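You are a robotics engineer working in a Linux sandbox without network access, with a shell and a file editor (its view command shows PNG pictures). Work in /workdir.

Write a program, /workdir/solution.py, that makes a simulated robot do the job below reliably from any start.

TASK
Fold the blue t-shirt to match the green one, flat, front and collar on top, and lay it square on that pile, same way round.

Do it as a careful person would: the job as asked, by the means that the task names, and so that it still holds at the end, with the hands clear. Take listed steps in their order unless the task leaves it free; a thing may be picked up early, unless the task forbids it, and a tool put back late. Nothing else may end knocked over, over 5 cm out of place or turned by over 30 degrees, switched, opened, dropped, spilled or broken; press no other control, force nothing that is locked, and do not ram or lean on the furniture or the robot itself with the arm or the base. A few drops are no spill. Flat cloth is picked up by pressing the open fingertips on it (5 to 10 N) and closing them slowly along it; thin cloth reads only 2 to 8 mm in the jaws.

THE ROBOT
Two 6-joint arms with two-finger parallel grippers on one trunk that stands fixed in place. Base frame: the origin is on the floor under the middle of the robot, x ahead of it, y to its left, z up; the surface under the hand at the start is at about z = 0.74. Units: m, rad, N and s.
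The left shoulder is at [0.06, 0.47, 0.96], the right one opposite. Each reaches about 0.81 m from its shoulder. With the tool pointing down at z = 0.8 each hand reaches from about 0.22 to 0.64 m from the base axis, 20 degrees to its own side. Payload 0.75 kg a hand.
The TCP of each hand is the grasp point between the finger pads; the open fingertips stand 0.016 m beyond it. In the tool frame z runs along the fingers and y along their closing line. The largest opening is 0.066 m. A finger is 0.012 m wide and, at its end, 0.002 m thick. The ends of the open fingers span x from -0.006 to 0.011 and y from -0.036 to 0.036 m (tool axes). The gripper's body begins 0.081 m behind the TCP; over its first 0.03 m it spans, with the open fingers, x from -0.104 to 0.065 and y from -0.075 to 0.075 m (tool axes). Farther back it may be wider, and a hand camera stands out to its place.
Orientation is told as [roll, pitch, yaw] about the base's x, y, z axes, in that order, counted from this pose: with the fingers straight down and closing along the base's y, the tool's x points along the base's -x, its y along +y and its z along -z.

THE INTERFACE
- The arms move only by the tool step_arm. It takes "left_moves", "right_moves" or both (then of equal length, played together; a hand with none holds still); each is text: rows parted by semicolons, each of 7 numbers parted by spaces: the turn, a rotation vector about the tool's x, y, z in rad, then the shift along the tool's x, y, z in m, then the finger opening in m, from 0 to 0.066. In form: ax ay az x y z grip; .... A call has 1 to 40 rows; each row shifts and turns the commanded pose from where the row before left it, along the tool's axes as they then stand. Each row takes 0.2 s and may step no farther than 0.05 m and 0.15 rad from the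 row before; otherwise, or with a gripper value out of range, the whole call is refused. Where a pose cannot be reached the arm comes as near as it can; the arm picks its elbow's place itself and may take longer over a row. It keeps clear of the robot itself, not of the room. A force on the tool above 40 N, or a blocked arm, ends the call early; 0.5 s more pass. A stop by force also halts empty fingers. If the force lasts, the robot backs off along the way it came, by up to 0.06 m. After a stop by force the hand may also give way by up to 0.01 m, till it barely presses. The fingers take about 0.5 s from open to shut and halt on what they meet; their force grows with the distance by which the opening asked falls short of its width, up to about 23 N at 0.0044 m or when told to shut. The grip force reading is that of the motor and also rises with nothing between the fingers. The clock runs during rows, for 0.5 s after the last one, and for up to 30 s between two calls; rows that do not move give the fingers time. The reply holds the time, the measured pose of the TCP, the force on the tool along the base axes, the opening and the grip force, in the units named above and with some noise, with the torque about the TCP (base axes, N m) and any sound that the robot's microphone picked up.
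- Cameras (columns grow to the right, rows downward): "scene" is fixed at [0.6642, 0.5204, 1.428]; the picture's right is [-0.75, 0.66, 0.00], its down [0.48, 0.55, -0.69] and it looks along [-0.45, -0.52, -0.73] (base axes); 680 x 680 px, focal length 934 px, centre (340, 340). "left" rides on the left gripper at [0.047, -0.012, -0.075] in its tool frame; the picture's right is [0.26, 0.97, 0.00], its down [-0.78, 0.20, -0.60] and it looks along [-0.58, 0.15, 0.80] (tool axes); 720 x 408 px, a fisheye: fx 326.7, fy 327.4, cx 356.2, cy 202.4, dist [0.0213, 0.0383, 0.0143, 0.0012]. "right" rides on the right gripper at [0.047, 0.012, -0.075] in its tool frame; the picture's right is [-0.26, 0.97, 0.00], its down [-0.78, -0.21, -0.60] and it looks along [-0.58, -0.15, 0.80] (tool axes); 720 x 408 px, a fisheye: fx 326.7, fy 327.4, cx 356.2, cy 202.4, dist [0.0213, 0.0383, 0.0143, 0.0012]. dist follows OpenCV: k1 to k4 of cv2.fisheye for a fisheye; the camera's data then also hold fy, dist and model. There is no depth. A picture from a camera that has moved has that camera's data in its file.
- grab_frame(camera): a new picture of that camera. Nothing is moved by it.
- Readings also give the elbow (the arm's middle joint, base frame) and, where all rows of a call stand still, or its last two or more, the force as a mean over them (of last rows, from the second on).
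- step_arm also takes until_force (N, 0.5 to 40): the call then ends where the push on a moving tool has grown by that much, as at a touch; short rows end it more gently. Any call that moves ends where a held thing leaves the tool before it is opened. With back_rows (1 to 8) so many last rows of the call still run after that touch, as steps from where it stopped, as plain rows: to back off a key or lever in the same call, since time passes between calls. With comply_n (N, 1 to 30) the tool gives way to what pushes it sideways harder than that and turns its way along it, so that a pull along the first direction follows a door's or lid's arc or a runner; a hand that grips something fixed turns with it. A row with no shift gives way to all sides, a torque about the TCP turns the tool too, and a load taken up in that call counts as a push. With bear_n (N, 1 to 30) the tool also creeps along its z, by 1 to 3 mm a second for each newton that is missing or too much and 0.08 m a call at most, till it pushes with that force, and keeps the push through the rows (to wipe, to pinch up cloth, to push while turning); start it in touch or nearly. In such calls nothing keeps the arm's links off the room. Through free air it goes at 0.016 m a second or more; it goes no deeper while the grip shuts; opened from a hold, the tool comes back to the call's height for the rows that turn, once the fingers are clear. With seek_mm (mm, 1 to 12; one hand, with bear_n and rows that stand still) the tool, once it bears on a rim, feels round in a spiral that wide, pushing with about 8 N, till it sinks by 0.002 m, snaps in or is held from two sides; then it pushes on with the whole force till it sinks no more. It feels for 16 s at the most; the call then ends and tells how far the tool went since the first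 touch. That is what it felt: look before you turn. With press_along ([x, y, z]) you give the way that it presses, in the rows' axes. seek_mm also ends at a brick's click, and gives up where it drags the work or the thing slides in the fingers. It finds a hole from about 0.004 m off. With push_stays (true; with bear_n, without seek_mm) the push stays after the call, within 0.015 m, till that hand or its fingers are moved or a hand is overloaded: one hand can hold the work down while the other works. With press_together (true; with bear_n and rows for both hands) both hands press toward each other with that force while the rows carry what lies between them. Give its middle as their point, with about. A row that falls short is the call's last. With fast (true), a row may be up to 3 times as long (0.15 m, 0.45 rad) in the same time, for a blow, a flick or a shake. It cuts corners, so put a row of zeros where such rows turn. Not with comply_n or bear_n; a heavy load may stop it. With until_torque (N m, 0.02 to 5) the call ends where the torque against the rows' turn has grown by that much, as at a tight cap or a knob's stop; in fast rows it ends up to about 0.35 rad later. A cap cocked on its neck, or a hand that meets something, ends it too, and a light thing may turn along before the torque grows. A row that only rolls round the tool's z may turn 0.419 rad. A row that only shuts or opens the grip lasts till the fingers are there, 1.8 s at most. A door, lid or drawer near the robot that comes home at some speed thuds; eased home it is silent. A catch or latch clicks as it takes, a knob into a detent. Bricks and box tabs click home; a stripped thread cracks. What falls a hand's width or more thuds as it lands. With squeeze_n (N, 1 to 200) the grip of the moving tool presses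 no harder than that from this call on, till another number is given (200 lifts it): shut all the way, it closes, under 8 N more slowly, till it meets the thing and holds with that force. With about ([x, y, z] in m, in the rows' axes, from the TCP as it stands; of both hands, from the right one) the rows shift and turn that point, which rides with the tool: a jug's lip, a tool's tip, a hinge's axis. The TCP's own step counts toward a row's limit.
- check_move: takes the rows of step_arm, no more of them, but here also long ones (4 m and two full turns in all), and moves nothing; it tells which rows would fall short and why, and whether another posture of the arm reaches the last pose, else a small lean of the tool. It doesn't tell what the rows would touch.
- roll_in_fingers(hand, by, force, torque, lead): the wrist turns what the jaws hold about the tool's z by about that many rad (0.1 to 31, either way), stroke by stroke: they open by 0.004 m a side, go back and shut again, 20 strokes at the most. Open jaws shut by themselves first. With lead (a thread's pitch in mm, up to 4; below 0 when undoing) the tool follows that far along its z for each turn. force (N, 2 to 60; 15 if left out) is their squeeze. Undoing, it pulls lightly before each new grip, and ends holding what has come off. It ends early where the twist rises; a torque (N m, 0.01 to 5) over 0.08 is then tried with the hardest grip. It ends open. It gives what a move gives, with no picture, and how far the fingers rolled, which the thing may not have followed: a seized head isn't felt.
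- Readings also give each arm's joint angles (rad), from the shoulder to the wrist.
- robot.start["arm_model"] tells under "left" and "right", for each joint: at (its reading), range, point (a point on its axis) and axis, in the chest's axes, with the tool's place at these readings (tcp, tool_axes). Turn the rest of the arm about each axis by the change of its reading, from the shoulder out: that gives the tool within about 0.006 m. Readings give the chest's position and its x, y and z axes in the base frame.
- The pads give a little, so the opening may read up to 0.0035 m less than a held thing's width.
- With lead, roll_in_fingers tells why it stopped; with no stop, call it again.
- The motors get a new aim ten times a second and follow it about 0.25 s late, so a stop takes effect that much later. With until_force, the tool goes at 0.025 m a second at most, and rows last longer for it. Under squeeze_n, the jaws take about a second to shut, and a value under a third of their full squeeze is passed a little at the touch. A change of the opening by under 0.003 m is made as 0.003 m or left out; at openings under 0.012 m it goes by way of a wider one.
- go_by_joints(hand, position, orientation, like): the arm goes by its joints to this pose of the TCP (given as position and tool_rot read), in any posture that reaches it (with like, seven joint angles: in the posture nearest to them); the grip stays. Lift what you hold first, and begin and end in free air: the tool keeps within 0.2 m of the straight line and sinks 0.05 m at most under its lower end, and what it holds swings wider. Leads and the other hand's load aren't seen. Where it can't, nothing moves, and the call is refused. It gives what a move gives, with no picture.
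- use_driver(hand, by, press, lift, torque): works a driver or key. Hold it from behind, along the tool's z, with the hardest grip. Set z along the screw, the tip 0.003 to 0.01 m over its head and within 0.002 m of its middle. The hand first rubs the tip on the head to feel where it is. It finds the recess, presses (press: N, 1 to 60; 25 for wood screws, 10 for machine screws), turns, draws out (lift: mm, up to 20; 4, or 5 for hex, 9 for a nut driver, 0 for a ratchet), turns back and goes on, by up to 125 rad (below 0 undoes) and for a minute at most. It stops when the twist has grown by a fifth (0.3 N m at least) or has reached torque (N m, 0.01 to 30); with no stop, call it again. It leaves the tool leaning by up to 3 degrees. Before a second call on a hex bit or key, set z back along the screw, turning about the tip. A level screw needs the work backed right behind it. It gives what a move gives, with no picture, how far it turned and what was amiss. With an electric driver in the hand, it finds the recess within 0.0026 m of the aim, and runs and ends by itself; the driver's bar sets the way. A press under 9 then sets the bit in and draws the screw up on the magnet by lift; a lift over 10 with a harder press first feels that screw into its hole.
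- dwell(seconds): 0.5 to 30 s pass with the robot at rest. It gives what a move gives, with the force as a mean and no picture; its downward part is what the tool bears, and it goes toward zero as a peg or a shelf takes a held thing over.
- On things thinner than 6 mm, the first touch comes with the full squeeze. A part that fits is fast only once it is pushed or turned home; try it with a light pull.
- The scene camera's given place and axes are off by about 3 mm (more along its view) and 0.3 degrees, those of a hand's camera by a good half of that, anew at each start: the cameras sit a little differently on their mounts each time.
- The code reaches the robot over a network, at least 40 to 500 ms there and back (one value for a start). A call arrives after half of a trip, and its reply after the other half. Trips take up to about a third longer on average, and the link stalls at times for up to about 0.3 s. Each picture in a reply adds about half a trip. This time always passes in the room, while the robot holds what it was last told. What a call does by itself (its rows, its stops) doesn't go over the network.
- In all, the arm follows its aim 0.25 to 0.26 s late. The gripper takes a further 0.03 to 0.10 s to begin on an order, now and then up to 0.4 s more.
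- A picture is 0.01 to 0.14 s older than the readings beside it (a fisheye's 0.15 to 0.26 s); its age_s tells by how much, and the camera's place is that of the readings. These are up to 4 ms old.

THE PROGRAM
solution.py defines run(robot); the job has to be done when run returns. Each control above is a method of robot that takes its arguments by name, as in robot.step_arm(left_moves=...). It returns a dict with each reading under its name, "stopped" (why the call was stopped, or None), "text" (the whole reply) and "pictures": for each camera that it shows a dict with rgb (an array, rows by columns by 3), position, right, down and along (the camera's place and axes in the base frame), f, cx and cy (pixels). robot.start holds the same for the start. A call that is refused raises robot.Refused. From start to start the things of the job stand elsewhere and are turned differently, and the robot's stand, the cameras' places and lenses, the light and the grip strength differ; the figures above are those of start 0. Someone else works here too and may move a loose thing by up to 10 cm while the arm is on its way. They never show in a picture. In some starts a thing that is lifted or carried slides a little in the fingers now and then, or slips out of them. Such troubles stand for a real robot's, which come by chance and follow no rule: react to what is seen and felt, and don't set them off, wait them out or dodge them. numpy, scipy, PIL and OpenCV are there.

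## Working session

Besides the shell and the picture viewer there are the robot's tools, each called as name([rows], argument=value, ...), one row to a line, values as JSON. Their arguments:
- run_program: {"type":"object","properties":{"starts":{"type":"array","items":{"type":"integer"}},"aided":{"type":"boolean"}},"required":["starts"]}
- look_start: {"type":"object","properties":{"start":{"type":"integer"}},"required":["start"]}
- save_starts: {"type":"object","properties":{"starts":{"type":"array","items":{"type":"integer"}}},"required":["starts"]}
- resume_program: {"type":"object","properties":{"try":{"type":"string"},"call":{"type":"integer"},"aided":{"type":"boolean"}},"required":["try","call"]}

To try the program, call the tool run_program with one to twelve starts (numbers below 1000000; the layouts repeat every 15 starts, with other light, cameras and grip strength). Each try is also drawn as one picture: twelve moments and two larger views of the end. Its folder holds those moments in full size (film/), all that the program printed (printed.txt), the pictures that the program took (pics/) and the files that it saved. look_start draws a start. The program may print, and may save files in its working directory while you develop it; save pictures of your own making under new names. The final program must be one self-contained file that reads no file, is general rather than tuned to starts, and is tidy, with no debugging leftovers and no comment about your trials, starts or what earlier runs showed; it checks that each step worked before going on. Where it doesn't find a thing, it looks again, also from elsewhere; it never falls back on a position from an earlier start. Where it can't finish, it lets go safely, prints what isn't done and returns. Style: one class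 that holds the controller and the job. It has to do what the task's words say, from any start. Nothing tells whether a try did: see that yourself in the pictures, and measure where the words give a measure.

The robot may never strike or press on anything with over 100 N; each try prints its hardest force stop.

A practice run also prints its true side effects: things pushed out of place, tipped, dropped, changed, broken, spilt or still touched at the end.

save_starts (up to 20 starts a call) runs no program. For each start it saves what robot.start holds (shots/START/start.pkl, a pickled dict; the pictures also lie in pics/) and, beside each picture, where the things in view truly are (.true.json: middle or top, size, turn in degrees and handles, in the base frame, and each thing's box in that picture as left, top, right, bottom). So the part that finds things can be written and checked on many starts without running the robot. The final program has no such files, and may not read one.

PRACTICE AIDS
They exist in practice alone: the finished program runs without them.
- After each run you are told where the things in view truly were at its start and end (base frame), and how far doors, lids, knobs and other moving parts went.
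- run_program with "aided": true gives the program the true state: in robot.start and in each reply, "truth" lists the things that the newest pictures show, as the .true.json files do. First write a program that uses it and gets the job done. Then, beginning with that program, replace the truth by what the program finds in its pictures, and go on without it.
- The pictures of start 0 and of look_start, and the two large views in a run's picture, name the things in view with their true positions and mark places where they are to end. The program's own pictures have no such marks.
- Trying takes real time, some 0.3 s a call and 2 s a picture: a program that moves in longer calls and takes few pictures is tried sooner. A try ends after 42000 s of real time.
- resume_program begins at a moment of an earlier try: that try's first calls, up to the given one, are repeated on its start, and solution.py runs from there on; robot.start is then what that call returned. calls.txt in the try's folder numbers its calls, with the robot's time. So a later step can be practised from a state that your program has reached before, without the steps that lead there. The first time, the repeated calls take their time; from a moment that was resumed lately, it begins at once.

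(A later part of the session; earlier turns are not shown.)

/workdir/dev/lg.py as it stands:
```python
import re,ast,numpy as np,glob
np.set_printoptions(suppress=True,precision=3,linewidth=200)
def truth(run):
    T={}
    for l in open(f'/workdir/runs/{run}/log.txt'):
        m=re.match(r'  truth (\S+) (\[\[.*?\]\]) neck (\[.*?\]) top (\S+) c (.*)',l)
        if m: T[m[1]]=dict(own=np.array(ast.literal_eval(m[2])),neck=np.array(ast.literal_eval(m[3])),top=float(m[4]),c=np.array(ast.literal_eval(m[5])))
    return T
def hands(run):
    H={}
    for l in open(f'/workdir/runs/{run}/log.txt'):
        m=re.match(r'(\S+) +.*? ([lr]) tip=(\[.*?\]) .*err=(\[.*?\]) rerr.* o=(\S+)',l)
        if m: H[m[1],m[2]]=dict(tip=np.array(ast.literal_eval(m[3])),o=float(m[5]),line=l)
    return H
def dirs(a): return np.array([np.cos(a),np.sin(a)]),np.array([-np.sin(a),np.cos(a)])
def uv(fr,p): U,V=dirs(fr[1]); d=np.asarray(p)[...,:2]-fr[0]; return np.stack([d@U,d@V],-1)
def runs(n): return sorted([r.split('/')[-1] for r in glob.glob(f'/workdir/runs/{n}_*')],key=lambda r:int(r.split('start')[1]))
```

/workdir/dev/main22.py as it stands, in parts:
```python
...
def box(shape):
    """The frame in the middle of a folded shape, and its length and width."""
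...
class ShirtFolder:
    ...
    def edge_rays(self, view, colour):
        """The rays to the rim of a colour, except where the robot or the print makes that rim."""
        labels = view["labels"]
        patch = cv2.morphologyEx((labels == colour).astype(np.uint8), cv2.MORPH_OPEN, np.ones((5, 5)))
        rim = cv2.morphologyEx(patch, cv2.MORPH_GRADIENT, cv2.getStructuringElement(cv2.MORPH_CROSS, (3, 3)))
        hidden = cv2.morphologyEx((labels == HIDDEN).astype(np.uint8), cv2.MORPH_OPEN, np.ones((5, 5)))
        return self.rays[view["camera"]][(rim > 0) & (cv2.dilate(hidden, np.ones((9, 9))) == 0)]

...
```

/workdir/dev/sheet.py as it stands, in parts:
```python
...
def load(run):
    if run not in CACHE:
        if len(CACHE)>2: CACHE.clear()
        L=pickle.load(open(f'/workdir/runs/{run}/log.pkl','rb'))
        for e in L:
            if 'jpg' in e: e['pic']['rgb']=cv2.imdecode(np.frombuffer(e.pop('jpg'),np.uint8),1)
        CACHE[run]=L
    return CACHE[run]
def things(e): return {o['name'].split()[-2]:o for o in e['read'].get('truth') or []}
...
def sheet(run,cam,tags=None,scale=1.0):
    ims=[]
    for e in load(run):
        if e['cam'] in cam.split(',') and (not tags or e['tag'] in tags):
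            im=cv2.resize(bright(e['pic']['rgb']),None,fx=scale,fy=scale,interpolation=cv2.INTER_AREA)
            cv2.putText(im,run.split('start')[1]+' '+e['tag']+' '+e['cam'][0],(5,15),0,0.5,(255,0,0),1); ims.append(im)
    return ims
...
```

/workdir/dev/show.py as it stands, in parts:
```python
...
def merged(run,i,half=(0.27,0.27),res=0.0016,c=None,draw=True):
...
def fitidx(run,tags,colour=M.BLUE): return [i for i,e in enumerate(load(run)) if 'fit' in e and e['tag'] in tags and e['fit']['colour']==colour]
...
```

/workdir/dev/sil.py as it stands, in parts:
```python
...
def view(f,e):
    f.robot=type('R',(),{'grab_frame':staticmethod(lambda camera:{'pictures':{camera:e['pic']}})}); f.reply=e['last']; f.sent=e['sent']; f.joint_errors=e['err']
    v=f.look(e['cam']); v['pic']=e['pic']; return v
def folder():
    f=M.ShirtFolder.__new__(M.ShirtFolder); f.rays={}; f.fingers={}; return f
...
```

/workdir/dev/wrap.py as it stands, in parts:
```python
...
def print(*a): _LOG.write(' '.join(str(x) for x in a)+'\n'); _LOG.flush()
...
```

```bash
cd /workdir; grep -E "^FIT (H|W) blue" runs/022_start53/log.txt | cut -c1-200; echo; for d in runs/022_* runs/020_* runs/019_*; do echo $d; grep -E "^FIT (H|W) blue" $d/log.txt | sed -E 's/fr=.*box=/box=/; s/ w=.*//' ; done | head -150; cat dev/show.py; cat dev/wrap.py
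```

```text
FIT H blue 2 0.91 fr=[0.134, 0.035] -2.2 cuts=[226.0, 110.0, 118.0, 230.0, 100.0, 97.0] box=[0.473, 0.03] -0.7 [0.221, 0.213] t=110.6 w=2656 c=66
FIT W blue 2 0.82 fr=[0.448, 0.404] -96.8 cuts=[226.0, 110.0, 118.0, 230.0, 100.0, 97.0] box=[0.416, 0.066] -95.3 [0.221, 0.213] t=127.5 w=3007 c=72
FIT W blue 4 0.79 fr=[0.449, 0.403] -96.9 cuts=[226.0, 110.0, 118.0, 230.0, 100.0, 97.0] box=[0.416, 0.066] -95.4 [0.221, 0.213] t=130.4 w=3017 c=75
FIT W blue 2 0.74 fr=[0.718, 0.078] -181.7 cuts=[226.0, 110.0, 118.0, 230.0, 100.0, 97.0] box=[0.379, 0.08] 179.8 [0.221, 0.213] t=146.4 w=3243 c=81
FIT W blue 2 0.81 fr=[0.396, 0.413] -93.5 cuts=[226.0, 110.0, 118.0, 230.0, 100.0, 97.0] box=[0.384, 0.074] -91.9 [0.221, 0.213] t=146.4 w=3243 c=81
FIT W blue 4 0.77 fr=[0.718, 0.076] -182.2 cuts=[226.0, 110.0, 118.0, 230.0, 100.0, 97.0] box=[0.379, 0.081] 179.3 [0.221, 0.213] t=149.3 w=3252 c=84
FIT W blue 4 0.8 fr=[0.396, 0.414] -93.5 cuts=[226.0, 110.0, 118.0, 230.0, 100.0, 97.0] box=[0.384, 0.075] -92.0 [0.221, 0.213] t=149.3 w=3252 c=84
FIT W blue 2 0.8 fr=[0.701, 0.06] -187.1 cuts=[226.0, 110.0, 118.0, 230.0, 100.0, 97.0] box=[0.363, 0.093] 174.5 [0.221, 0.213] t=166.0 w=3524 c=90
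FIT W blue 4 0.77 fr=[0.701, 0.06] -187.1 cuts=[226.0, 110.0, 118.0, 230.0, 100.0, 97.0] box=[0.363, 0.093] 174.4 [0.221, 0.213] t=168.9 w=3533 c=93

runs/022_start45
FIT H blue 2 0.92 box=[0.467, 0.017] 6.1 [0.217, 0.194] t=87.7
FIT W blue 2 0.93 box=[0.417, 0.076] -90.3 [0.217, 0.194] t=103.9
FIT W blue 2 0.96 box=[0.387, 0.114] -167.7 [0.217, 0.194] t=119.9
runs/022_start46
FIT H blue 2 0.89 box=[0.474, 0.036] 2.8 [0.219, 0.215] t=90.8
FIT W blue 2 0.87 box=[0.419, 0.062] -94.4 [0.219, 0.215] t=107.6
FIT W blue 2 0.92 box=[0.431, 0.065] -4.2 [0.219, 0.215] t=107.6
FIT W blue 2 0.87 box=[0.407, 0.072] -95.9 [0.219, 0.215] t=123.9
FIT W blue 2 0.93 box=[0.371, 0.085] 174.0 [0.219, 0.215] t=139.3
runs/022_start47
FIT H blue 2 0.96 box=[0.476, 0.007] 9.8 [0.22, 0.197] t=92.9
FIT W blue 2 0.93 box=[0.424, 0.054] -92.7 [0.22, 0.197] t=109.0
FIT W blue 2 0.93 box=[0.373, 0.095] -178.4 [0.22, 0.197] t=124.2
runs/022_start48
FIT H blue 2 0.93 box=[0.473, 0.022] 3.9 [0.216, 0.195] t=96.5
FIT W blue 2 0.91 box=[0.413, 0.078] -86.0 [0.216, 0.195] t=112.4
FIT W blue 2 0.98 box=[0.369, 0.115] 176.5 [0.216, 0.195] t=128.3
runs/022_start49
FIT H blue 2 0.89 box=[0.472, 0.011] 9.6 [0.219, 0.198] t=96.2
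FIT W blue 2 0.96 box=[0.431, 0.062] -93.3 [0.219, 0.198] t=113.2
FIT W blue 2 0.89 box=[0.375, 0.107] 177.8 [0.219, 0.198] t=129.2
runs/022_start51
FIT H blue 2 1.0 box=[0.464, 0.013] 2.8 [0.221, 0.19] t=124.7
FIT W blue 2 0.98 box=[0.417, 0.054] -92.8 [0.221, 0.19] t=142.8
FIT W blue 2 1.0 box=[0.379, 0.085] -178.3 [0.221, 0.19] t=160.1
runs/022_start52
FIT H blue 2 0.93 box=[0.471, 0.0] 17.8 [0.226, 0.203] t=114.5
FIT W blue 2 0.99 box=[0.425, 0.044] -89.3 [0.226, 0.203] t=132.2
FIT W blue 2 0.97 box=[0.372, 0.093] 174.2 [0.226, 0.203] t=149.0
runs/022_start53
FIT H blue 2 0.91 box=[0.473, 0.03] -0.7 [0.221, 0.213] t=110.6
FIT W blue 2 0.82 box=[0.416, 0.066] -95.3 [0.221, 0.213] t=127.5
FIT W blue 4 0.79 box=[0.416, 0.066] -95.4 [0.221, 0.213] t=130.4
FIT W blue 2 0.74 box=[0.379, 0.08] 179.8 [0.221, 0.213] t=146.4
FIT W blue 2 0.81 box=[0.384, 0.074] -91.9 [0.221, 0.213] t=146.4
FIT W blue 4 0.77 box=[0.379, 0.081] 179.3 [0.221, 0.213] t=149.3
FIT W blue 4 0.8 box=[0.384, 0.075] -92.0 [0.221, 0.213] t=149.3
FIT W blue 2 0.8 box=[0.363, 0.093] 174.5 [0.221, 0.213] t=166.0
FIT W blue 4 0.77 box=[0.363, 0.093] 174.4 [0.221, 0.213] t=168.9
runs/022_start54
FIT H blue 2 1.0 box=[0.47, 0.024] 9.5 [0.224, 0.201] t=99.0
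FIT W blue 2 0.96 box=[0.423, 0.058] -91.6 [0.224, 0.201] t=116.5
FIT W blue 2 0.99 box=[0.376, 0.083] -179.9 [0.224, 0.201] t=133.7
runs/022_start57
FIT H blue 2 0.86 box=[0.467, 0.018] 9.1 [0.221, 0.209] t=95.8
FIT W blue 2 0.84 box=[0.412, 0.076] -89.8 [0.221, 0.209] t=112.1
FIT W blue 2 0.96 box=[0.387, 0.11] -172.8 [0.221, 0.209] t=128.0
runs/022_start58
FIT H blue 2 0.94 box=[0.477, 0.013] 9.6 [0.218, 0.191] t=109.6
FIT W blue 2 0.89 box=[0.422, 0.057] -87.2 [0.218, 0.191] t=125.8
FIT W blue 2 0.99 box=[0.371, 0.09] 172.1 [0.218, 0.191] t=141.6
runs/022_start59
FIT H blue 2 0.98 box=[0.456, 0.022] -3.3 [0.222, 0.192] t=109.1
FIT W blue 2 1.0 box=[0.417, 0.054] -93.7 [0.222, 0.192] t=126.5
FIT W blue 2 1.0 box=[0.385, 0.08] -174.0 [0.222, 0.192] t=142.8
runs/020_start15
FIT H blue 2 0.91 box=[0.469, 0.01] 6.8 [0.218, 0.203] t=94.1
FIT W blue 2 0.92 box=[0.42, 0.074] -93.7 [0.218, 0.203] t=110.3
FIT W blue 2 0.93 box=[0.373, 0.128] 180.0 [0.218, 0.203] t=126.0
runs/020_start16
FIT H blue 2 0.96 box=[0.471, 0.02] 3.6 [0.219, 0.194] t=124.7
FIT W blue 2 0.96 box=[0.423, 0.053] -90.2 [0.219, 0.194] t=141.7
FIT W blue 2 0.98 box=[0.384, 0.079] -170.1 [0.219, 0.194] t=158.3
runs/020_start17
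FIT H blue 2 0.98 box=[0.47, -0.002] 10.9 [0.221, 0.199] t=106.5
FIT W blue 2 0.95 box=[0.422, 0.046] -87.6 [0.221, 0.199] t=123.2
FIT W blue 2 0.91 box=[0.374, 0.093] 178.5 [0.221, 0.199] t=139.6
runs/020_start18
FIT H blue 2 0.98 box=[0.467, -0.0] 10.0 [0.221, 0.195] t=108.8
FIT W blue 2 0.99 box=[0.421, 0.059] -93.7 [0.221, 0.195] t=125.3
FIT W blue 2 1.0 box=[0.372, 0.112] 179.4 [0.221, 0.195] t=140.7
runs/020_start19
FIT H blue 2 0.94 box=[0.472, 0.009] 7.6 [0.215, 0.192] t=101.0
FIT W blue 2 0.95 box=[0.425, 0.061] -91.6 [0.215, 0.192] t=116.9
FIT W blue 2 0.96 box=[0.374, 0.1] 177.8 [0.215, 0.192] t=132.3
runs/020_start20
FIT H blue 2 0.99 box=[0.461, -0.039] 1.1 [0.219, 0.191] t=136.9
FIT W blue 2 0.88 box=[0.417, 0.02] -97.8 [0.219, 0.191] t=154.9
FIT W blue 2 0.98 box=[0.37, 0.086] -179.0 [0.219, 0.191] t=171.9
runs/020_start21
FIT H blue 2 0.98 box=[0.462, 0.012] 3.3 [0.221, 0.197] t=105.5
FIT W blue 2 0.9 box=[0.417, 0.051] -89.7 [0.221, 0.197] t=121.7
FIT W blue 2 0.95 box=[0.376, 0.086] 176.6 [0.221, 0.197] t=137.5
runs/020_start22
FIT H blue 2 0.93 box=[0.471, 0.012] 11.8 [0.223, 0.197] t=160.7
FIT W blue 2 0.84 box=[0.42, 0.047] -92.1 [0.223, 0.197] t=179.9
FIT W blue 2 0.95 box=[0.374, 0.079] 175.5 [0.223, 0.197] t=198.8
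runs/020_start23
FIT H blue 2 1.0 box=[0.47, 0.016] 1.1 [0.222, 0.198] t=111.2
FIT W blue 2 0.96 box=[0.424, 0.055] -93.2 [0.222, 0.198] t=127.7
FIT W blue 2 0.98 box=[0.385, 0.08] -173.0 [0.222, 0.198] t=144.1
runs/020_start26
FIT H blue 2 0.93 box=[0.474, 0.017] 11.4 [0.221, 0.191] t=111.8
FIT W blue 2 0.97 box=[0.423, 0.062] -93.6 [0.221, 0.191] t=128.4
FIT W blue 2 0.97 box=[0.384, 0.094] -169.3 [0.221, 0.191] t=144.4
runs/020_start27
FIT H blue 2 0.99 box=[0.462, 0.033] -0.7 [0.219, 0.197] t=107.4
FIT W blue 2 0.89 box=[0.411, 0.061] -93.0 [0.219, 0.197] t=124.9
FIT W blue 2 0.99 box=[0.384, 0.075] -171.5 [0.219, 0.197] t=141.3
runs/020_start29
FIT H blue 2 1.0 box=[0.458, 0.002] 4.5 [0.22, 0.193] t=133.8
FIT W blue 2 0.99 box=[0.413, 0.043] -93.0 [0.22, 0.193] t=152.1
FIT W blue 2 1.0 box=[0.37, 0.083] 174.4 [0.22, 0.193] t=168.7
runs/019_start0
runs/019_start1
runs/019_start12
runs/019_start15
runs/019_start16
runs/019_start17
runs/019_start2
runs/019_start23
runs/019_start24
runs/019_start27
runs/019_start8
runs/019_start9
import sys,numpy as np,cv2
from sheet import *
import main as M
from scipy.spatial.transform import Rotation as Rot
def cam(e,err=None):
    p=e['pic']; C=np.array(p['position'],float); R=camR(p); h=e['cam']
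    if h=='scene': return R,C
    f=M.ShirtFolder.__new__(M.ShirtFolder); f.reply=e['last']; read=f.read_pose(h,e['sent'][h]); tw=(err or e['err'])[h]@M.joint_twists(h,read); T=Rot.from_rotvec(tw[:3]).as_matrix()
    return T@R, read[:3]+tw[3:]+T@(C-read[:3])
def poly(im,e,P,z,col,R,C):
    Q=np.vstack([np.linspace(a,b,8) for a,b in zip(P,np.roll(P,-1,0))]); uv=project(e['pic'],np.c_[Q,np.full(len(Q),z)],R,C)
    cv2.polylines(im,[np.round(uv*4).astype(np.int32)],True,col,1,cv2.LINE_AA,2)
def label(im,t): cv2.putText(im,t,(5,15),0,0.5,(255,0,0),1); return im
def name(run): return run.split('start')[1]
def fits(run,tags=None,scale=1,colour=None):
    L=load(run); out=[]
    for i,e in enumerate(L):
        if 'fit' in e and (not tags or e['tag'] in tags) and (colour is None or e['fit']['colour']==colour):
            f=e['fit']
            for v in L[i-min(f['n'],2)+1:i+1]:
                im=bright(v['pic']['rgb']); R,C=cam(v)
                if f['shape'] is not None: poly(im,v,M.outline(f['shape']),f['z'],(255,255,0),R,C)
                else: poly(im,v,M.outline(f['guess']),f['z'],(255,0,0),R,C)
                out.append(label(cv2.resize(im,None,fx=scale,fy=scale,interpolation=cv2.INTER_AREA),f"{name(run)} {v['tag']} {v['cam'][0]} {v['n']}"))
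    return out
def top(e,c,z,half=0.17,res=0.001):
    R,C=cam(e); return bright(ortho(e['pic'],z,(c[0]-half,c[0]+half),(c[1]-half,c[1]+half),res,R,C))
def crop(e,c,z=0.78,half=110,scale=1.5):
    u,v=project(e['pic'],np.array([c[0],c[1],z])); im=cv2.copyMakeBorder(bright(e['pic']['rgb']),300,300,300,300,0); u=int(np.clip(u,-150,800))+300; v=int(np.clip(v,-150,800))+300
    return cv2.resize(im[v-half:v+half,u-half:u+half],None,fx=scale,fy=scale,interpolation=cv2.INTER_CUBIC)
def merged(run,i,half=(0.27,0.27),res=0.0016,c=None,draw=True):
    L=load(run); e=L[i]; f=e['fit']; sh=f['shape'] if f['shape'] is not None else f['guess']; P=M.outline(sh); c=(P.min(0)+P.max(0))/2 if c is None else np.array(c)
    x=(c[0]-half[0],c[0]+half[0]); y=(c[1]-half[1],c[1]+half[1]); ims=[]
    for v in L[i-1:i+1]:
        R,C=cam(v); p=dict(v['pic']); p['rgb']=bright(p['rgb']); im=ortho(p,f['z'],x,y,res,R,C); ok=cv2.erode((im.max(-1)>95).astype(np.uint8),np.ones((5,5)))>0
        Y=np.arange(y[1],y[0],-res)[None,:]+0*ok; ims.append((im,ok*(1/(0.01+np.abs(Y-C[1])))))
    im=np.where((ims[0][1]>ims[1][1])[...,None],ims[0][0],ims[1][0]).copy()
    if draw:
        for q in P: cv2.circle(im,(int((y[1]-q[1])/res),int((x[1]-q[0])/res)),1,(255,255,0),-1)
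    return label(im,f"{name(run)} {e['tag']} {e['n']}"+(' NONE' if f['shape'] is None else ''))
def fitidx(run,tags,colour=M.BLUE): return [i for i,e in enumerate(load(run)) if 'fit' in e and e['tag'] in tags and e['fit']['colour']==colour]
def single(run,i,k=0,half=(0.15,0.15),res=0.0011):
    L=load(run); e=L[i]; f=e['fit']; sh=f['shape'] if f['shape'] is not None else f['guess']; P=M.outline(sh); c=(P.min(0)+P.max(0))/2
    x=(c[0]-half[0],c[0]+half[0]); y=(c[1]-half[1],c[1]+half[1]); v=L[i-k]; R,C=cam(v); p=dict(v['pic']); p['rgb']=bright(p['rgb']); im=ortho(p,f['z'],x,y,res,R,C)
    for q in P: cv2.circle(im,(int((y[1]-q[1])/res),int((x[1]-q[0])/res)),1,(255,255,0),-1)
    return label(im,f"{name(run)} {e['tag']} {v['cam'][0]} {e['n']}"+(' NONE' if f['shape'] is None else ''))
def corners(run,tags,scale=0.63,cams=('left','right')):
    out=[]
    for e in load(run):
        if 'corner' in e and e['tag'] in tags and e['cam'] in cams:
            k=e['corner']; im=bright(e['pic']['rgb']); R,C=cam(e); P=M.outline(k['shape']); poly(im,e,P,k['z'],(255,0,0),R,C)
            if k['shift'] is not None: poly(im,e,P+k['shift'],k['z'],(255,255,0),R,C)
            out.append(label(cv2.resize(im,None,fx=scale,fy=scale,interpolation=cv2.INTER_AREA),f"{name(run)} {e['tag']} {e['cam'][0]} {e['n']}"))
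    return out


# ---- development wrapper ----
import pickle as _pk, time as _tm, traceback as _tb
_LOG=open('log.txt','w'); _PICS=[]; _TAG=['start']; _T={}; _t0=_tm.time(); _F=[None]
np.set_printoptions(suppress=True,precision=3,linewidth=250)
def print(*a): _LOG.write(' '.join(str(x) for x in a)+'\n'); _LOG.flush()
def _deg(a): return np.round(np.degrees(a),1)
def _save():
    if _F[0] is not None and not _FAKE: _pk.dump(_PICS,open('log.pkl','wb'))
class _Spy:
    def __init__(s,r): s.r=r; s.start=r.start; s.Refused=r.Refused; s.n=0; s.last=r.start; s.note(r.start)
    def note(s,r):
        for o in r.get('truth') or []: _T[o['name'].split()[-2]]=o
    def step_arm(s,**k):
        s.n+=1; s.last=r=s.r.step_arm(**k)
        extra=[x for x in r['text'].split('\n') if 'stopped' in x or 'out of reach' in x]
        if extra: print('SHORT',_TAG[0],s.n,extra)
        return r
    def grab_frame(s,camera,debug=''):
        s.n+=1; r=s.r.grab_frame(camera=camera); s.note(r); p=r['pictures'][camera]; f=_F[0]
        if not _FAKE:
            _PICS.append(dict(tag=_TAG[0]+debug,cam=camera,n=s.n,pic={k:v for k,v in p.items() if k!='rgb'},read={'truth':r.get('truth')},last={k:v for k,v in s.last.items() if k not in('pictures','arm_model','truth')},
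                sent=dict(f.sent),err=dict(f.joint_errors),jpg=cv2.imencode('.jpg',p['rgb'],[cv2.IMWRITE_JPEG_QUALITY,85 if debug else 95,cv2.IMWRITE_JPEG_SAMPLING_FACTOR,cv2.IMWRITE_JPEG_SAMPLING_FACTOR_444])[1].tobytes()))
        return r
def _state(f,tag,hands=SIDE):
    for h in hands:
        p=f.true_pose(h); print(f"  {tag:10s} c={f.robot.n} t={f.reply['time_s']} w={_tm.time()-_t0:.0f} {h[0]} tip={p[:3].round(3).tolist()} rot={_deg(p[3:6]).round().astype(int).tolist()} err={np.round((p-f.aim[h])[:3]*1000).astype(int).tolist()} F={f.reply[h+'_ft_force']} o={f.reply[h+'_opening']}")
def _truth():
    b=_T.get('blue')
    if b: print('  truth',_TAG[0],b['own_corners'],'neck',b['neck'],'top',b['top_z'],'c',b['corners'])
def _shape(s):
    o=f'fr={s[:2].round(3).tolist()} {_deg(s[2])} cuts={np.round(s[3:]*1000).tolist()}'
    if not np.isnan(s).any(): fr,sz=box(s); o+=f' box={fr[:2].round(3).tolist()} {_deg(wrap(fr[2]))} {sz.round(3).tolist()}'
    return o
class _Dev(ShirtFolder):
    def tag(s,t): _TAG[0]=t
    def survey(s,*a): s.tag('cal'); return super().survey(*a)
    def calibrate(s,*a):
        r=super().calibrate(*a)
        if r is None: print('CAL failed'); return r
        print('CAL',{h:_deg(e).tolist() for h,e in s.joint_errors.items()},_shape(r),'t',s.reply['time_s']); _truth(); return r
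    def measure(s,views,colour,z,guess,sweep,*a):
        r,share=super().measure(views,colour,z,guess,sweep,*a)
        if _PICS and _PICS[-1].get('fit',{}).get('share',-1)>=share: print('  other',round(share,2)); return r,share
        if _FAKE and share<0.6: return r,share
        if _PICS: _PICS[-1]['fit']=dict(n=len(views),colour=colour,z=z,guess=guess,sweep=sweep,shape=r,share=share)
        print('FIT',_TAG[0],'blue' if colour==BLUE else 'green',len(views),round(share,2),_shape(r),f't={s.reply["time_s"]} w={_tm.time()-_t0:.0f} c={s.robot.n}')
        if colour==BLUE: _truth()
        if z>0.76: print('  pile',{k:(_T[k]['centre'][:2],_T[k]['yaw']+90) for k in('green','red') if k in _T})
        _save(); return r,share
    def corner_shift(s,hand,shape,corner,z):
        r=super().corner_shift(hand,shape,corner,z); print('  shift',_TAG[0],hand,None if r is None else np.round(r*1000))
        if _PICS: _PICS[-1]['corner']=dict(shape=shape,corner=corner,z=z,shift=r)
        return r
    def snap(s,t,cams=('scene','left','right')):
        if V.get('lean'): cams=cams if _TAG[0]=='T' and t=='down' else ('right',) if _TAG[0]=='T' and t in('held','shut') else cams[:1] if not t else ()
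        for c in (cams if not V.get('stop') else cams[:1] if t in('held','down') else ()): s.robot.grab_frame(c,t)
        _truth()
    def set_grip(s,hands,opening):
        _state(s,_TAG[0]+('press' if opening==0 else 'down'),hands); s.snap('press' if opening==0 else 'down',tuple(hands) if opening==0 else ('scene','left','right')); super().set_grip(hands,opening)
        if opening==0: _state(s,_TAG[0]+'shut',hands); s.snap('shut',tuple(hands))
    def move(s,*k,**kw):
        r=super().move(*k,**kw)
        if all(s.aim[h][6]==0 and s.holds(h) for h in SIDE) and not _FAKE: _state(s,_TAG[0]+'held'); s.snap('held')
        return r
    def side_grasps(s,side,*a):
        if _TAG[0]!='pre' or not s.bringing: s.tag('L' if side>0 else 'R')
        return super().side_grasps(side,*a)
    bringing=False
    def fold_side(s,side,*a): print('CREASE',side,np.round(a[3:],3)); print('GRASP',{h:(g[0][0][:2].round(3).tolist(),_deg(g[0][0][3:6]).tolist(),g[1].round(3).tolist()) for h,g in a[1].items()},'goal',a[2]); return super().fold_side(side,*a)
    def fold_sides(s,*a):
        if V.get('stop')=='look': raise RuntimeError('stop')
        return super().fold_sides(*a)
    def bring_in_reach(s,*a): s.tag('pre'); s.bringing=True; r=super().bring_in_reach(*a); s.bringing=False; print('BRING',(r-a[1])[:2]); return r
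    def fold_hem(s,*a):
        s.tag('H')
        if V.get('stop')=='sides':
            s.corner_shift=lambda *b,f=s.corner_shift: f(*b) is None or (b[0]=='right' and s.halt()) or np.zeros(2)
        return super().fold_hem(*a)
    def halt(s): raise RuntimeError('stop')
    def turn_packet(s,*a): s.tag('W'); print('TURN goal',a[1]); return super().turn_packet(*a)
    def push_pile(s,frame,size,push): s.tag('P'); r=super().push_pile(frame,size,push); print('PUSH',frame[:2],_deg(frame[2]),'goal',r[:2],_deg(r[2]),'expect',r[:2],_deg(r[2])); print('  push',_deg(push[0]),push[1].round(3),_deg(push[2:])); return r
    def sideways_miss(s,fr): r=super().sideways_miss(fr); print('MISS',round(r*1000,1),fr); return r
    def lay_on_pile(s,*a): s.tag('T'); return super().lay_on_pile(*a)
_VARS=VARIANTS; V={}
def run(robot):
    global _FAKE; _FAKE=type(robot).__name__=='Fake2'
    V.update(_VARS.get('all',{})); V.update(_VARS.get(robot.start['left_position'][1],{})); V.update(_VARS.get(round(float(sum(robot.start['pictures']['scene']['position'])),3),{})); print(V); globals().update({k:v for k,v in V.items() if k.isupper()})
    f=_F[0]=_Dev(_Spy(robot))
    if _FAKE: robot.attach(f)
    try: f.run(); f.tag('end'); f.snap('',('scene',)); print('END',f.reply['time_s'],_T)
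    except Exception: print(_tb.format_exc())
    finally: _save()
```

```bash
cd /workdir/dev; export PYTHONPATH=.:$PYTHONPATH; cat sheet.py; cat > wv.py <<'E'
import sys
from show import *
out=[]
for s in sys.argv[2:]:
    run=f'{sys.argv[1]}_start{s}'
    for i in fitidx(run,('L','R','H','W'))[1:]:
        out.append(merged(run,i,half=(0.16,0.16),res=0.001))
sheet(out,5)
E
python3 wv.py 022 46 53 45 57
```

```text
import sys,pickle,numpy as np,cv2
from geo import *
CACHE={}
def load(run):
    if run not in CACHE:
        if len(CACHE)>2: CACHE.clear()
        L=pickle.load(open(f'/workdir/runs/{run}/log.pkl','rb'))
        for e in L:
            if 'jpg' in e: e['pic']['rgb']=cv2.imdecode(np.frombuffer(e.pop('jpg'),np.uint8),1)
        CACHE[run]=L
    return CACHE[run]
def things(e): return {o['name'].split()[-2]:o for o in e['read'].get('truth') or []}
def bright(im): return np.clip(im*(235/max(np.percentile(im,97),60)),0,255).astype(np.uint8)
def sheet(run,cam,tags=None,scale=1.0):
    ims=[]
    for e in load(run):
        if e['cam'] in cam.split(',') and (not tags or e['tag'] in tags):
            im=cv2.resize(bright(e['pic']['rgb']),None,fx=scale,fy=scale,interpolation=cv2.INTER_AREA)
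            cv2.putText(im,run.split('start')[1]+' '+e['tag']+' '+e['cam'][0],(5,15),0,0.5,(255,0,0),1); ims.append(im)
    return ims
def tile(ims,cols,out='/tmp/a.png'):
    H=max(i.shape[0] for i in ims); W=max(i.shape[1] for i in ims)
    ims=[cv2.copyMakeBorder(i,0,H-i.shape[0],0,W-i.shape[1],0) for i in ims]
    while len(ims)%cols: ims.append(np.zeros_like(ims[0]))
    cv2.imwrite(out,np.vstack([np.hstack(ims[i:i+cols]) for i in range(0,len(ims),cols)])[:,:,::-1])Traceback (most recent call last):
  File "/workdir/dev/wv.py", line 8, in <module>
    sheet(out,5)
    ~~~~~^^^^^^^
  File "/workdir/dev/sheet.py", line 16, in sheet
    for e in load(run):
             ~~~~^^^^^
  File "/workdir/dev/sheet.py", line 5, in load
    if run not in CACHE:
       ^^^^^^^^^^^^^^^^
TypeError: unhashable type: 'list'
```

```bash
cd /workdir/dev; export PYTHONPATH=.:$PYTHONPATH; sed -i 's/^sheet(out,5)/tile(out,5)/' wv.py; python3 wv.py 022 46 53 45 57
```

```text
(no output)
```

View /tmp/a.png

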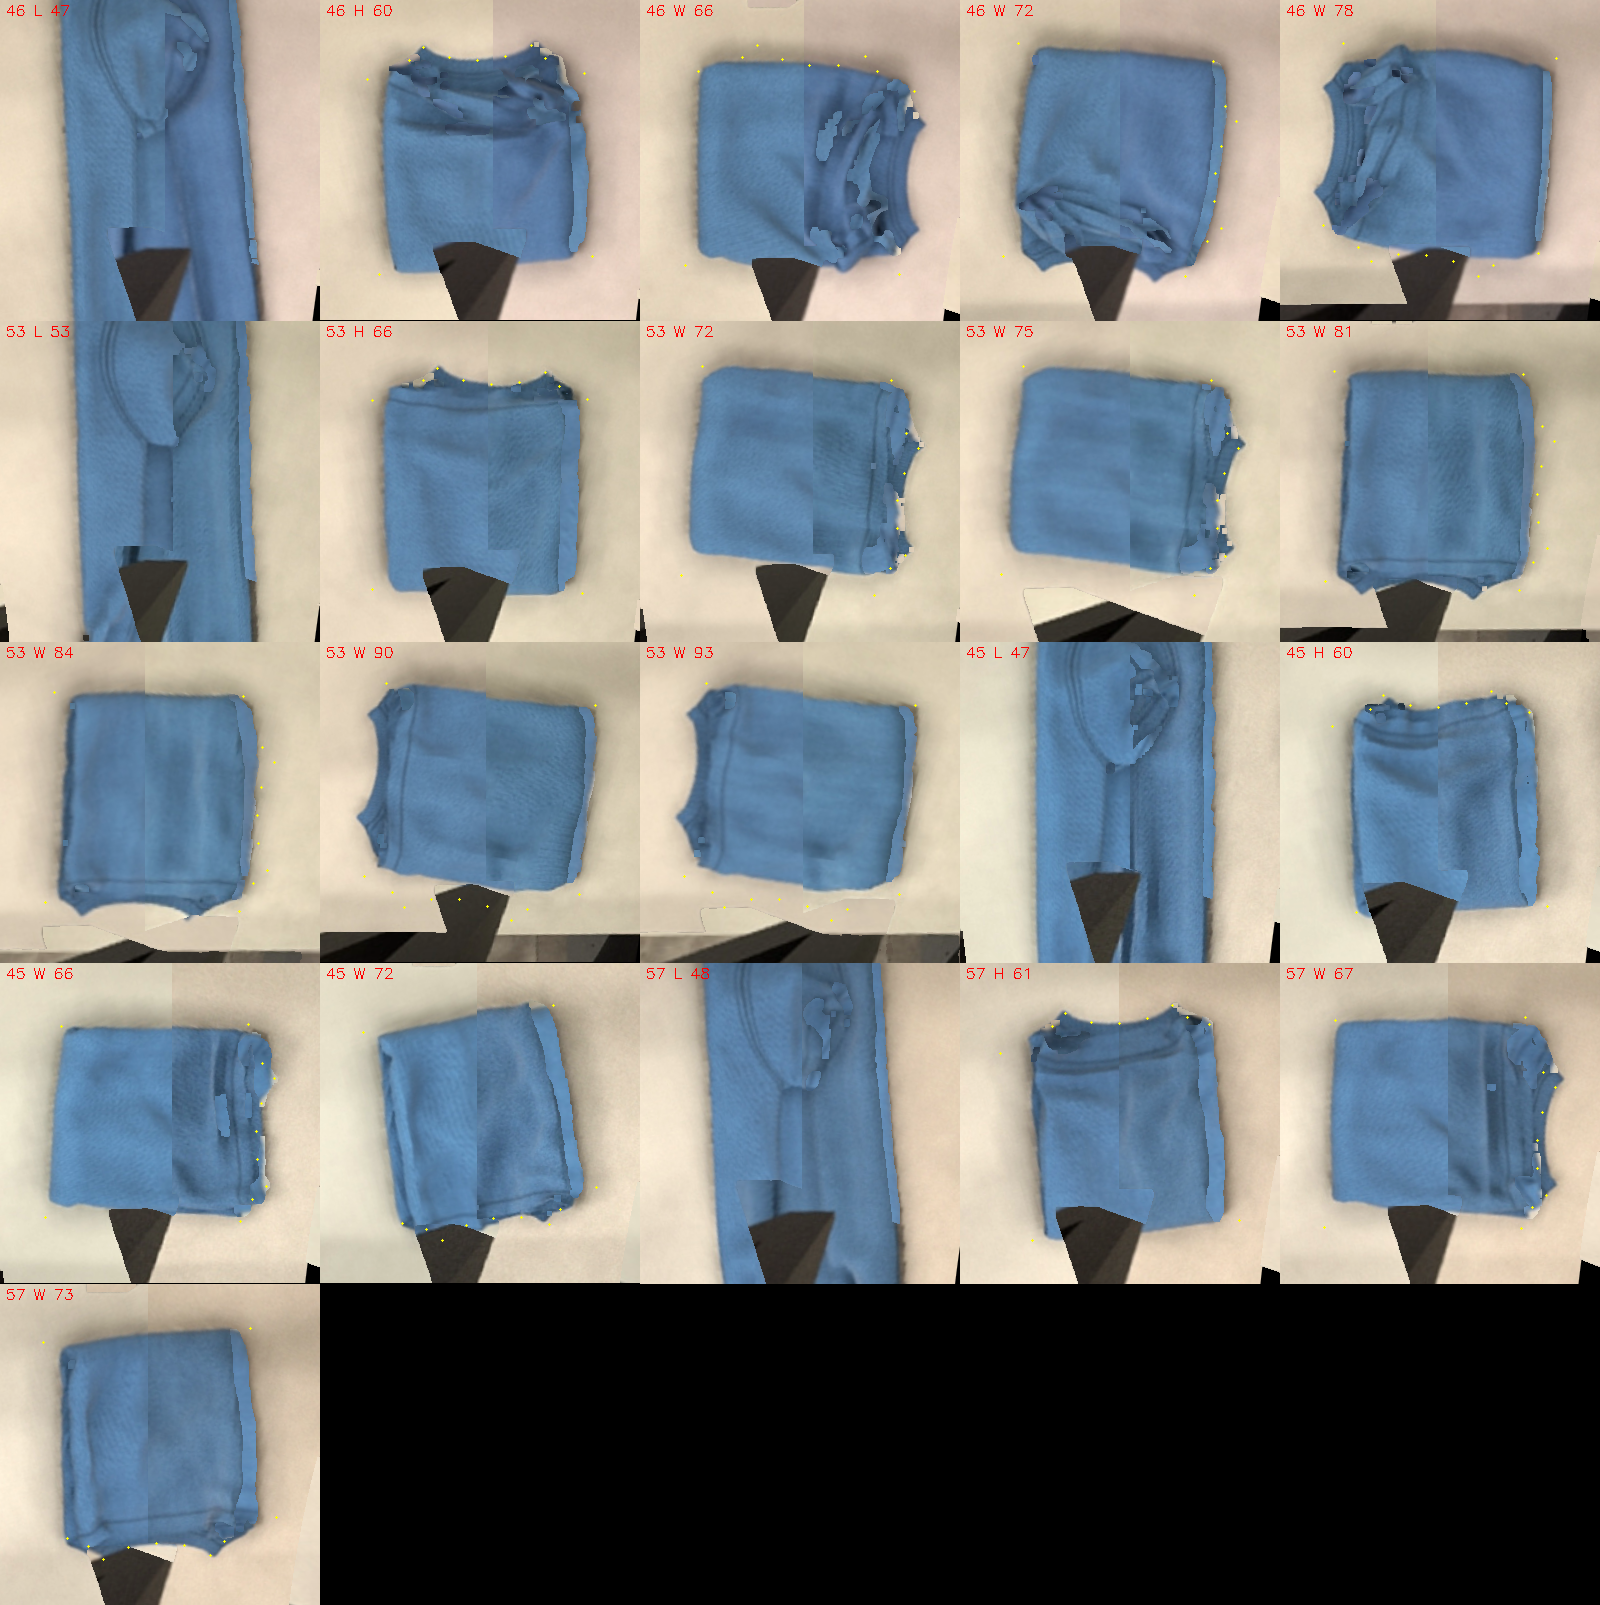

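```bash
cd /workdir/dev; cat sil.py; cat un.py; cat score.py; cat ed.py; cat mk.sh; cat variants.py
```

```text
import sys,re,ast,pickle
from show import *
from lg import runs
from score import end
def view(f,e):
    f.robot=type('R',(),{'grab_frame':staticmethod(lambda camera:{'pictures':{camera:e['pic']}})}); f.reply=e['last']; f.sent=e['sent']; f.joint_errors=e['err']
    v=f.look(e['cam']); v['pic']=e['pic']; return v
def folder():
    f=M.ShirtFolder.__new__(M.ShirtFolder); f.rays={}; f.fingers={}; return f
def data(r):
    L=load(r); i=[j for j,e in enumerate(L) if e['tag']=='Tdown' and e['cam']!='scene'][-2:]
    pile=[e['fit']['shape'] for e in L[:i[0]] if 'fit' in e and e['fit']['colour']==M.GREEN][-1]
    top=[e for e in L[i[1]:] if 'fit' in e][0]
    return [L[j] for j in i],pile,top
if __name__=='__main__':
  ims=[]
  for n in sys.argv[1:]:
    for r in runs(n):
        E,pile,top=data(r); fr,size=M.box(pile); f=folder(); row=[]
        U,W=np.meshgrid(np.arange(0.15,-0.15,-0.001),np.arange(0.15,-0.15,-0.001),indexing='ij'); P=M.place(fr,np.stack([U,W],-1))
        def ort(e,z):
            R,C=cam(e); uv=project(e['pic'],np.dstack([P,np.full_like(U,z)]),R,C).astype(np.float32); return cv2.remap(bright(e['pic']['rgb']),uv[...,0],uv[...,1],cv2.INTER_LINEAR)
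        a=np.where((W>0)[...,None],ort(E[0],0.787),ort(E[1],0.787)).copy(); b=ort(top,0.790)
        for im in a,b: cv2.rectangle(im,(150-94,150-114),(150+94,150+114),(255,255,0),1)
        ims+=[label(a,r),b]
  tile(ims,6)
import sys,glob,json,numpy as np,cv2
from geo import *
from sheet import bright,tile
import main as M
from scipy.spatial.transform import Rotation as Rot
MOUNT={'left':(np.array([0.047,-0.012,-0.075]),np.array([[0.26,0.97,0],[-0.78,0.20,-0.60],[-0.58,0.15,0.80]]).T),'right':(np.array([0.047,0.012,-0.075]),np.array([[-0.26,0.97,0],[-0.78,-0.21,-0.60],[-0.58,-0.15,0.80]]).T)}
def pics(run):
    out=[]
    for j in sorted(glob.glob(f'/workdir/runs/{run}/pics/*.json')):
        b=j.split('/')[-1][:-5]
        if b.startswith('000') or b.endswith('true'): continue
        out.append((b.split('_')[1],j))
    return out
def pic(j):
    p=json.load(open(j)); p['rgb']=cv2.imread(j[:-4]+'png')[:,:,::-1].copy(); return p
class Replay(M.ShirtFolder):
    def __init__(s,run):
        s.list=pics(run); s.robot=s; s.rays={}; s.fingers={}; s.joint_errors={h:np.zeros(6) for h in M.SIDE}; s.reply={}; s.sent={h:M.pose(yaw=0.0,grip=M.OPEN) for h in M.SIDE}
        v=[s.view(i) for i in range(9)]; s.shirt=s.calibrate(v,s.search(v,M.BLUE,M.TABLE,np.r_[0,0,0,M.LIES_OPEN,M.LIES_OPEN],60))
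    def grab_frame(s,camera): return {'pictures':{camera:s.p}}
    def view(s,i,close=False):
        c,j=s.list[i]; s.p=p=pic(j)
        if c in MOUNT:
            R=Rot.from_matrix(camR(p)@MOUNT[c][1].T).as_matrix(); s.reply.update({c+'_position':np.array(p['position'])-R@MOUNT[c][0],c+'_tool_rot':Rot.from_matrix(R@M.POINTING_DOWN).as_euler('xyz'),c+'_opening':M.OPEN})
        v=s.look(c,close); v['pic']=p; v['R'],v['C']=v['axes'],v['place']
        if c in MOUNT:
            tw=s.joint_errors[c]@v['twists']; T=Rot.from_rotvec(tw[:3]).as_matrix(); v['R'],v['C']=T@v['axes'],v['tip']+tw[3:]+T@(v['place']-v['tip'])
        return v
def inframe(v,fr,z,half=0.16,res=0.001,what='rgb'):
    U,W=np.meshgrid(np.arange(half,-half,-res),np.arange(half,-half,-res),indexing='ij'); P=M.place(fr,np.stack([U,W],-1))
    uv=project(v['pic'],np.dstack([P,np.full_like(U,z)]),v['R'],v['C']).astype(np.float32)
    return cv2.remap(bright(v['pic']['rgb']) if what=='rgb' else v['labels'],uv[...,0],uv[...,1],cv2.INTER_LINEAR if what=='rgb' else cv2.INTER_NEAREST)
if __name__=='__main__':
    n=sys.argv[1]; ims=[]
    for l in open(f'ends/{n}.txt'):
        a=l.split(); k=a[0]; a=np.array(a[1:],float); f=Replay(f'{n}_start{k}'); fr=np.r_[a[4:6],np.radians(a[6]+90)]
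        vs=[f.view(-2),f.view(-1)]; g=np.r_[0,0,0,M.FOLDED,M.FOLDED]; sh,share=f.measure(vs,M.BLUE,0.790,M.carried(g,M.box(g)[0],fr),20)
        # collar alone fixes the picture against the true neck
        pts=f.edge_points(vs[1:],M.BLUE,0.783); nk=M.place(sh,(0.436,0)); pts=pts[np.linalg.norm(pts-nk,axis=1)<0.065]
        x=M.robust_fit(lambda x:M.distances(M.outline(sh),pts-0.02*x),2); off=nk+0.02*x-a[2:4]; fr2=M.shifted(fr,off)
        im=inframe(vs[1],fr2,0.792); m=inframe(vs[1],fr2,0.792,what='l'); blue=(m==M.BLUE).astype(np.uint8); blue=cv2.morphologyEx(blue,cv2.MORPH_OPEN,np.ones((3,3)))
        c=max(cv2.findContours(blue,cv2.RETR_EXTERNAL,cv2.CHAIN_APPROX_NONE)[0],key=cv2.contourArea); hull=cv2.fillPoly(blue*0,[c],1); uv=160-c[:,0,::-1]
        e=[uv[:,0].max()-114.5,-uv[:,0].min()-114.5,uv[:,1].max()-94.5,-uv[:,1].min()-94.5]; (cx,cy),(w,h),ang=cv2.minAreaRect(c); ang=(ang+45)%90-45
        rows=np.where(hull.any(1))[0]; rr=rows[25:-12]; Lp=np.array([160-np.where(hull[r])[0].min() for r in rr]); Rp=np.array([np.where(hull[r])[0].max()-160 for r in rr])
        tilt=np.polyfit(rr,(Lp-Rp)/2,1)[0]*(rr-rr.mean()); stick=max((Lp-tilt).max()-np.median(Lp-tilt),(Rp+tilt).max()-np.median(Rp+tilt))
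        nv=M.local(fr,a[2:4])*1000; mid=M.local(fr,a[:2])*1000
        print(f'{k} size {e[0]+e[1]+229:.0f}x{e[2]+e[3]+189:.0f} (body {np.median(Lp+Rp):.0f}) edges far {e[0]:+.0f} near {e[1]:+.0f} L {e[2]:+.0f} R {e[3]:+.0f} | turn {-ang:+.1f} fill {hull.sum()/w/h:.2f} out {stick:.0f} | neck u {nv[0]:.0f} v {nv[1]:+.0f} off-middle {nv[1]-(e[2]-e[3])/2:+.0f} | mid {mid.round()} cam {np.round(off*1000)}')
        cv2.rectangle(im,(160-94,160-114),(160+94,160+114),(0,200,0),1); cv2.putText(im,k,(5,15),0,0.5,(255,0,0),1); cv2.circle(im,(int(160-nv[1]),int(160-nv[0])),2,(255,0,0),-1); ims.append(cv2.resize(im,None,fx=1.2,fy=1.2,interpolation=cv2.INTER_CUBIC))
    tile(ims,4)
import re,ast,sys,numpy as np
from lg import runs
import main as M
P=[(.499,-.256,7),(.572,-.359,-22),(.411,-.404,8),(.457,-.265,-22),(.378,-.325,-9),(.44,-.46,31),(.468,-.355,14),(.467,-.42,-12),(.40,-.335,2),(.441,-.314,3),(.421,-.257,1),(.454,-.301,-19),(.514,-.313,-2),(.394,-.259,6),(.456,-.423,-15)]
def end(r):
    t=open(f'/workdir/runs/{r}/log.txt').read(); m=re.search(r'^END (\S+) (.*)',t,re.M)
    return t,(ast.literal_eval(m[2]) if m else None),(m[1] if m else '')
def line(r):
    t,T,tm=end(r); k=int(r.split('start')[1]); notes=re.findall(r'^(Not done.*|Traceback|SHORT \S+)',t,re.M)
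    if not T or 'blue' not in T or 'green' not in T: return f'{k:3d} '+str(notes)
    b,g=T['blue'],T['green']; fr=np.r_[g['centre'][:2],np.radians(g['yaw']+90)]; loc=lambda p:M.local(fr,np.array(p)[...,:2])*1000
    c=loc(b['corners']); far=c[np.argsort(c[:,0])[2:]]; near=c[np.argsort(c[:,0])[:2]]; far=far[np.argsort(-far[:,1])]; near=near[np.argsort(-near[:,1])]; n=loc(b['neck']); own=loc(b['own_corners'])
    L,R=max(far[0,1],near[0,1]),min(far[1,1],near[1,1]); un=near[:,0].min(); uf=max(n[0]+14,far[:,0].max(),own[:,0].max())
    ang=np.degrees(M.bearing(far.mean(0)-near.mean(0))); h=P[k%15]
    return (f'{k:3d} len {uf-un:4.0f} wid sh {far[0,1]-far[1,1]:4.0f} fold {near[0,1]-near[1,1]:4.0f} | edges far {uf-114.5:+4.0f} near {-un-114.5:+4.0f} L {L-94.5:+4.0f} R {-R-94.5:+4.0f} | neck v {n[1]-(L+R)/2:+3.0f} ang {ang:+4.1f} skew {near[0,0]-near[1,0]:+3.0f} hem u {own[0,0]-n[0]:+4.0f} {own[1,0]-n[0]:+4.0f} v {own[0,1]:+4.0f} {own[1,1]:+4.0f} top {(b["top_z"]-.782)*1000:3.0f} open {b["lies_open"]}'
      f' | pile {np.hypot(fr[0]-h[0],fr[1]-h[1])*1000:3.0f} {np.degrees(fr[2])-h[2]:+3.0f} t={tm} {notes or ""}')
if __name__=='__main__':
    for n in sys.argv[1:]:
        for r in runs(n): print(line(r))
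class Ed:
    def __init__(s,f): s.f=f; s.s=open(f).read()
    def rep(s,a,b,n=1):
        assert s.s.count(a)==n,(s.s.count(a),a); s.s=s.s.replace(a,b)
    def between(s,a,b,new):
        i=s.s.index(a); j=s.s.index(b,i); s.s=s.s[:i]+new+s.s[j:]
    def save(s): open(s.f,'w').write(s.s)
#!/bin/bash
cd /workdir/dev; (cat main.py; echo; cat keys.py variants.py wrap.py) > ../solution.py
VARIANTS={'all':dict(ASKEW=0.004,lean=1)}
```

```bash
cd /workdir/dev; export PYTHONPATH=.:$PYTHONPATH; cat > pk.py <<'E'
import sys,pickle,os
from show import *
from lg import runs
from sil import view,folder
out=[]
for n in sys.argv[1:]:
  for r in runs(n):
    try: L=load(r)
    except Exception as x: print(r,x); continue
    for i in fitidx(r,('H','W')):
        e=L[i]; ft=e['fit']
        if ft['n']!=2: continue
        f=folder(); vs=[view(f,v) for v in L[i-1:i+1]]; b=things(e).get('blue')
        if b is None or np.isnan(ft['shape']).any() or M.box(ft['shape'])[1][0]>0.3: continue
        rec=dict(run=r,tag=e['tag'],n=e['n'],fit=ft,truth=b,err=e['err'],rays=[f.edge_rays(v,M.BLUE).astype(np.float32) for v in vs],views=[{k:v[k] for k in('camera','place','axes','tip','twists')} for v in vs])
        out.append(rec)
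pickle.dump(out,open('/tmp/pk.pkl','wb')); print(len(out))
E
python3 pk.py 020 022; ls /workdir/runs | cut -c1-3 | sort | uniq -c
```

```text
74
      1 002
      3 003
      8 004
     12 006
     12 007
      1 008
      1 009
     12 010
      6 011
     12 012
      8 013
      6 014
     12 015
     12 016
     12 017
     12 018
     12 019
     12 020
     12 021
     12 022
```

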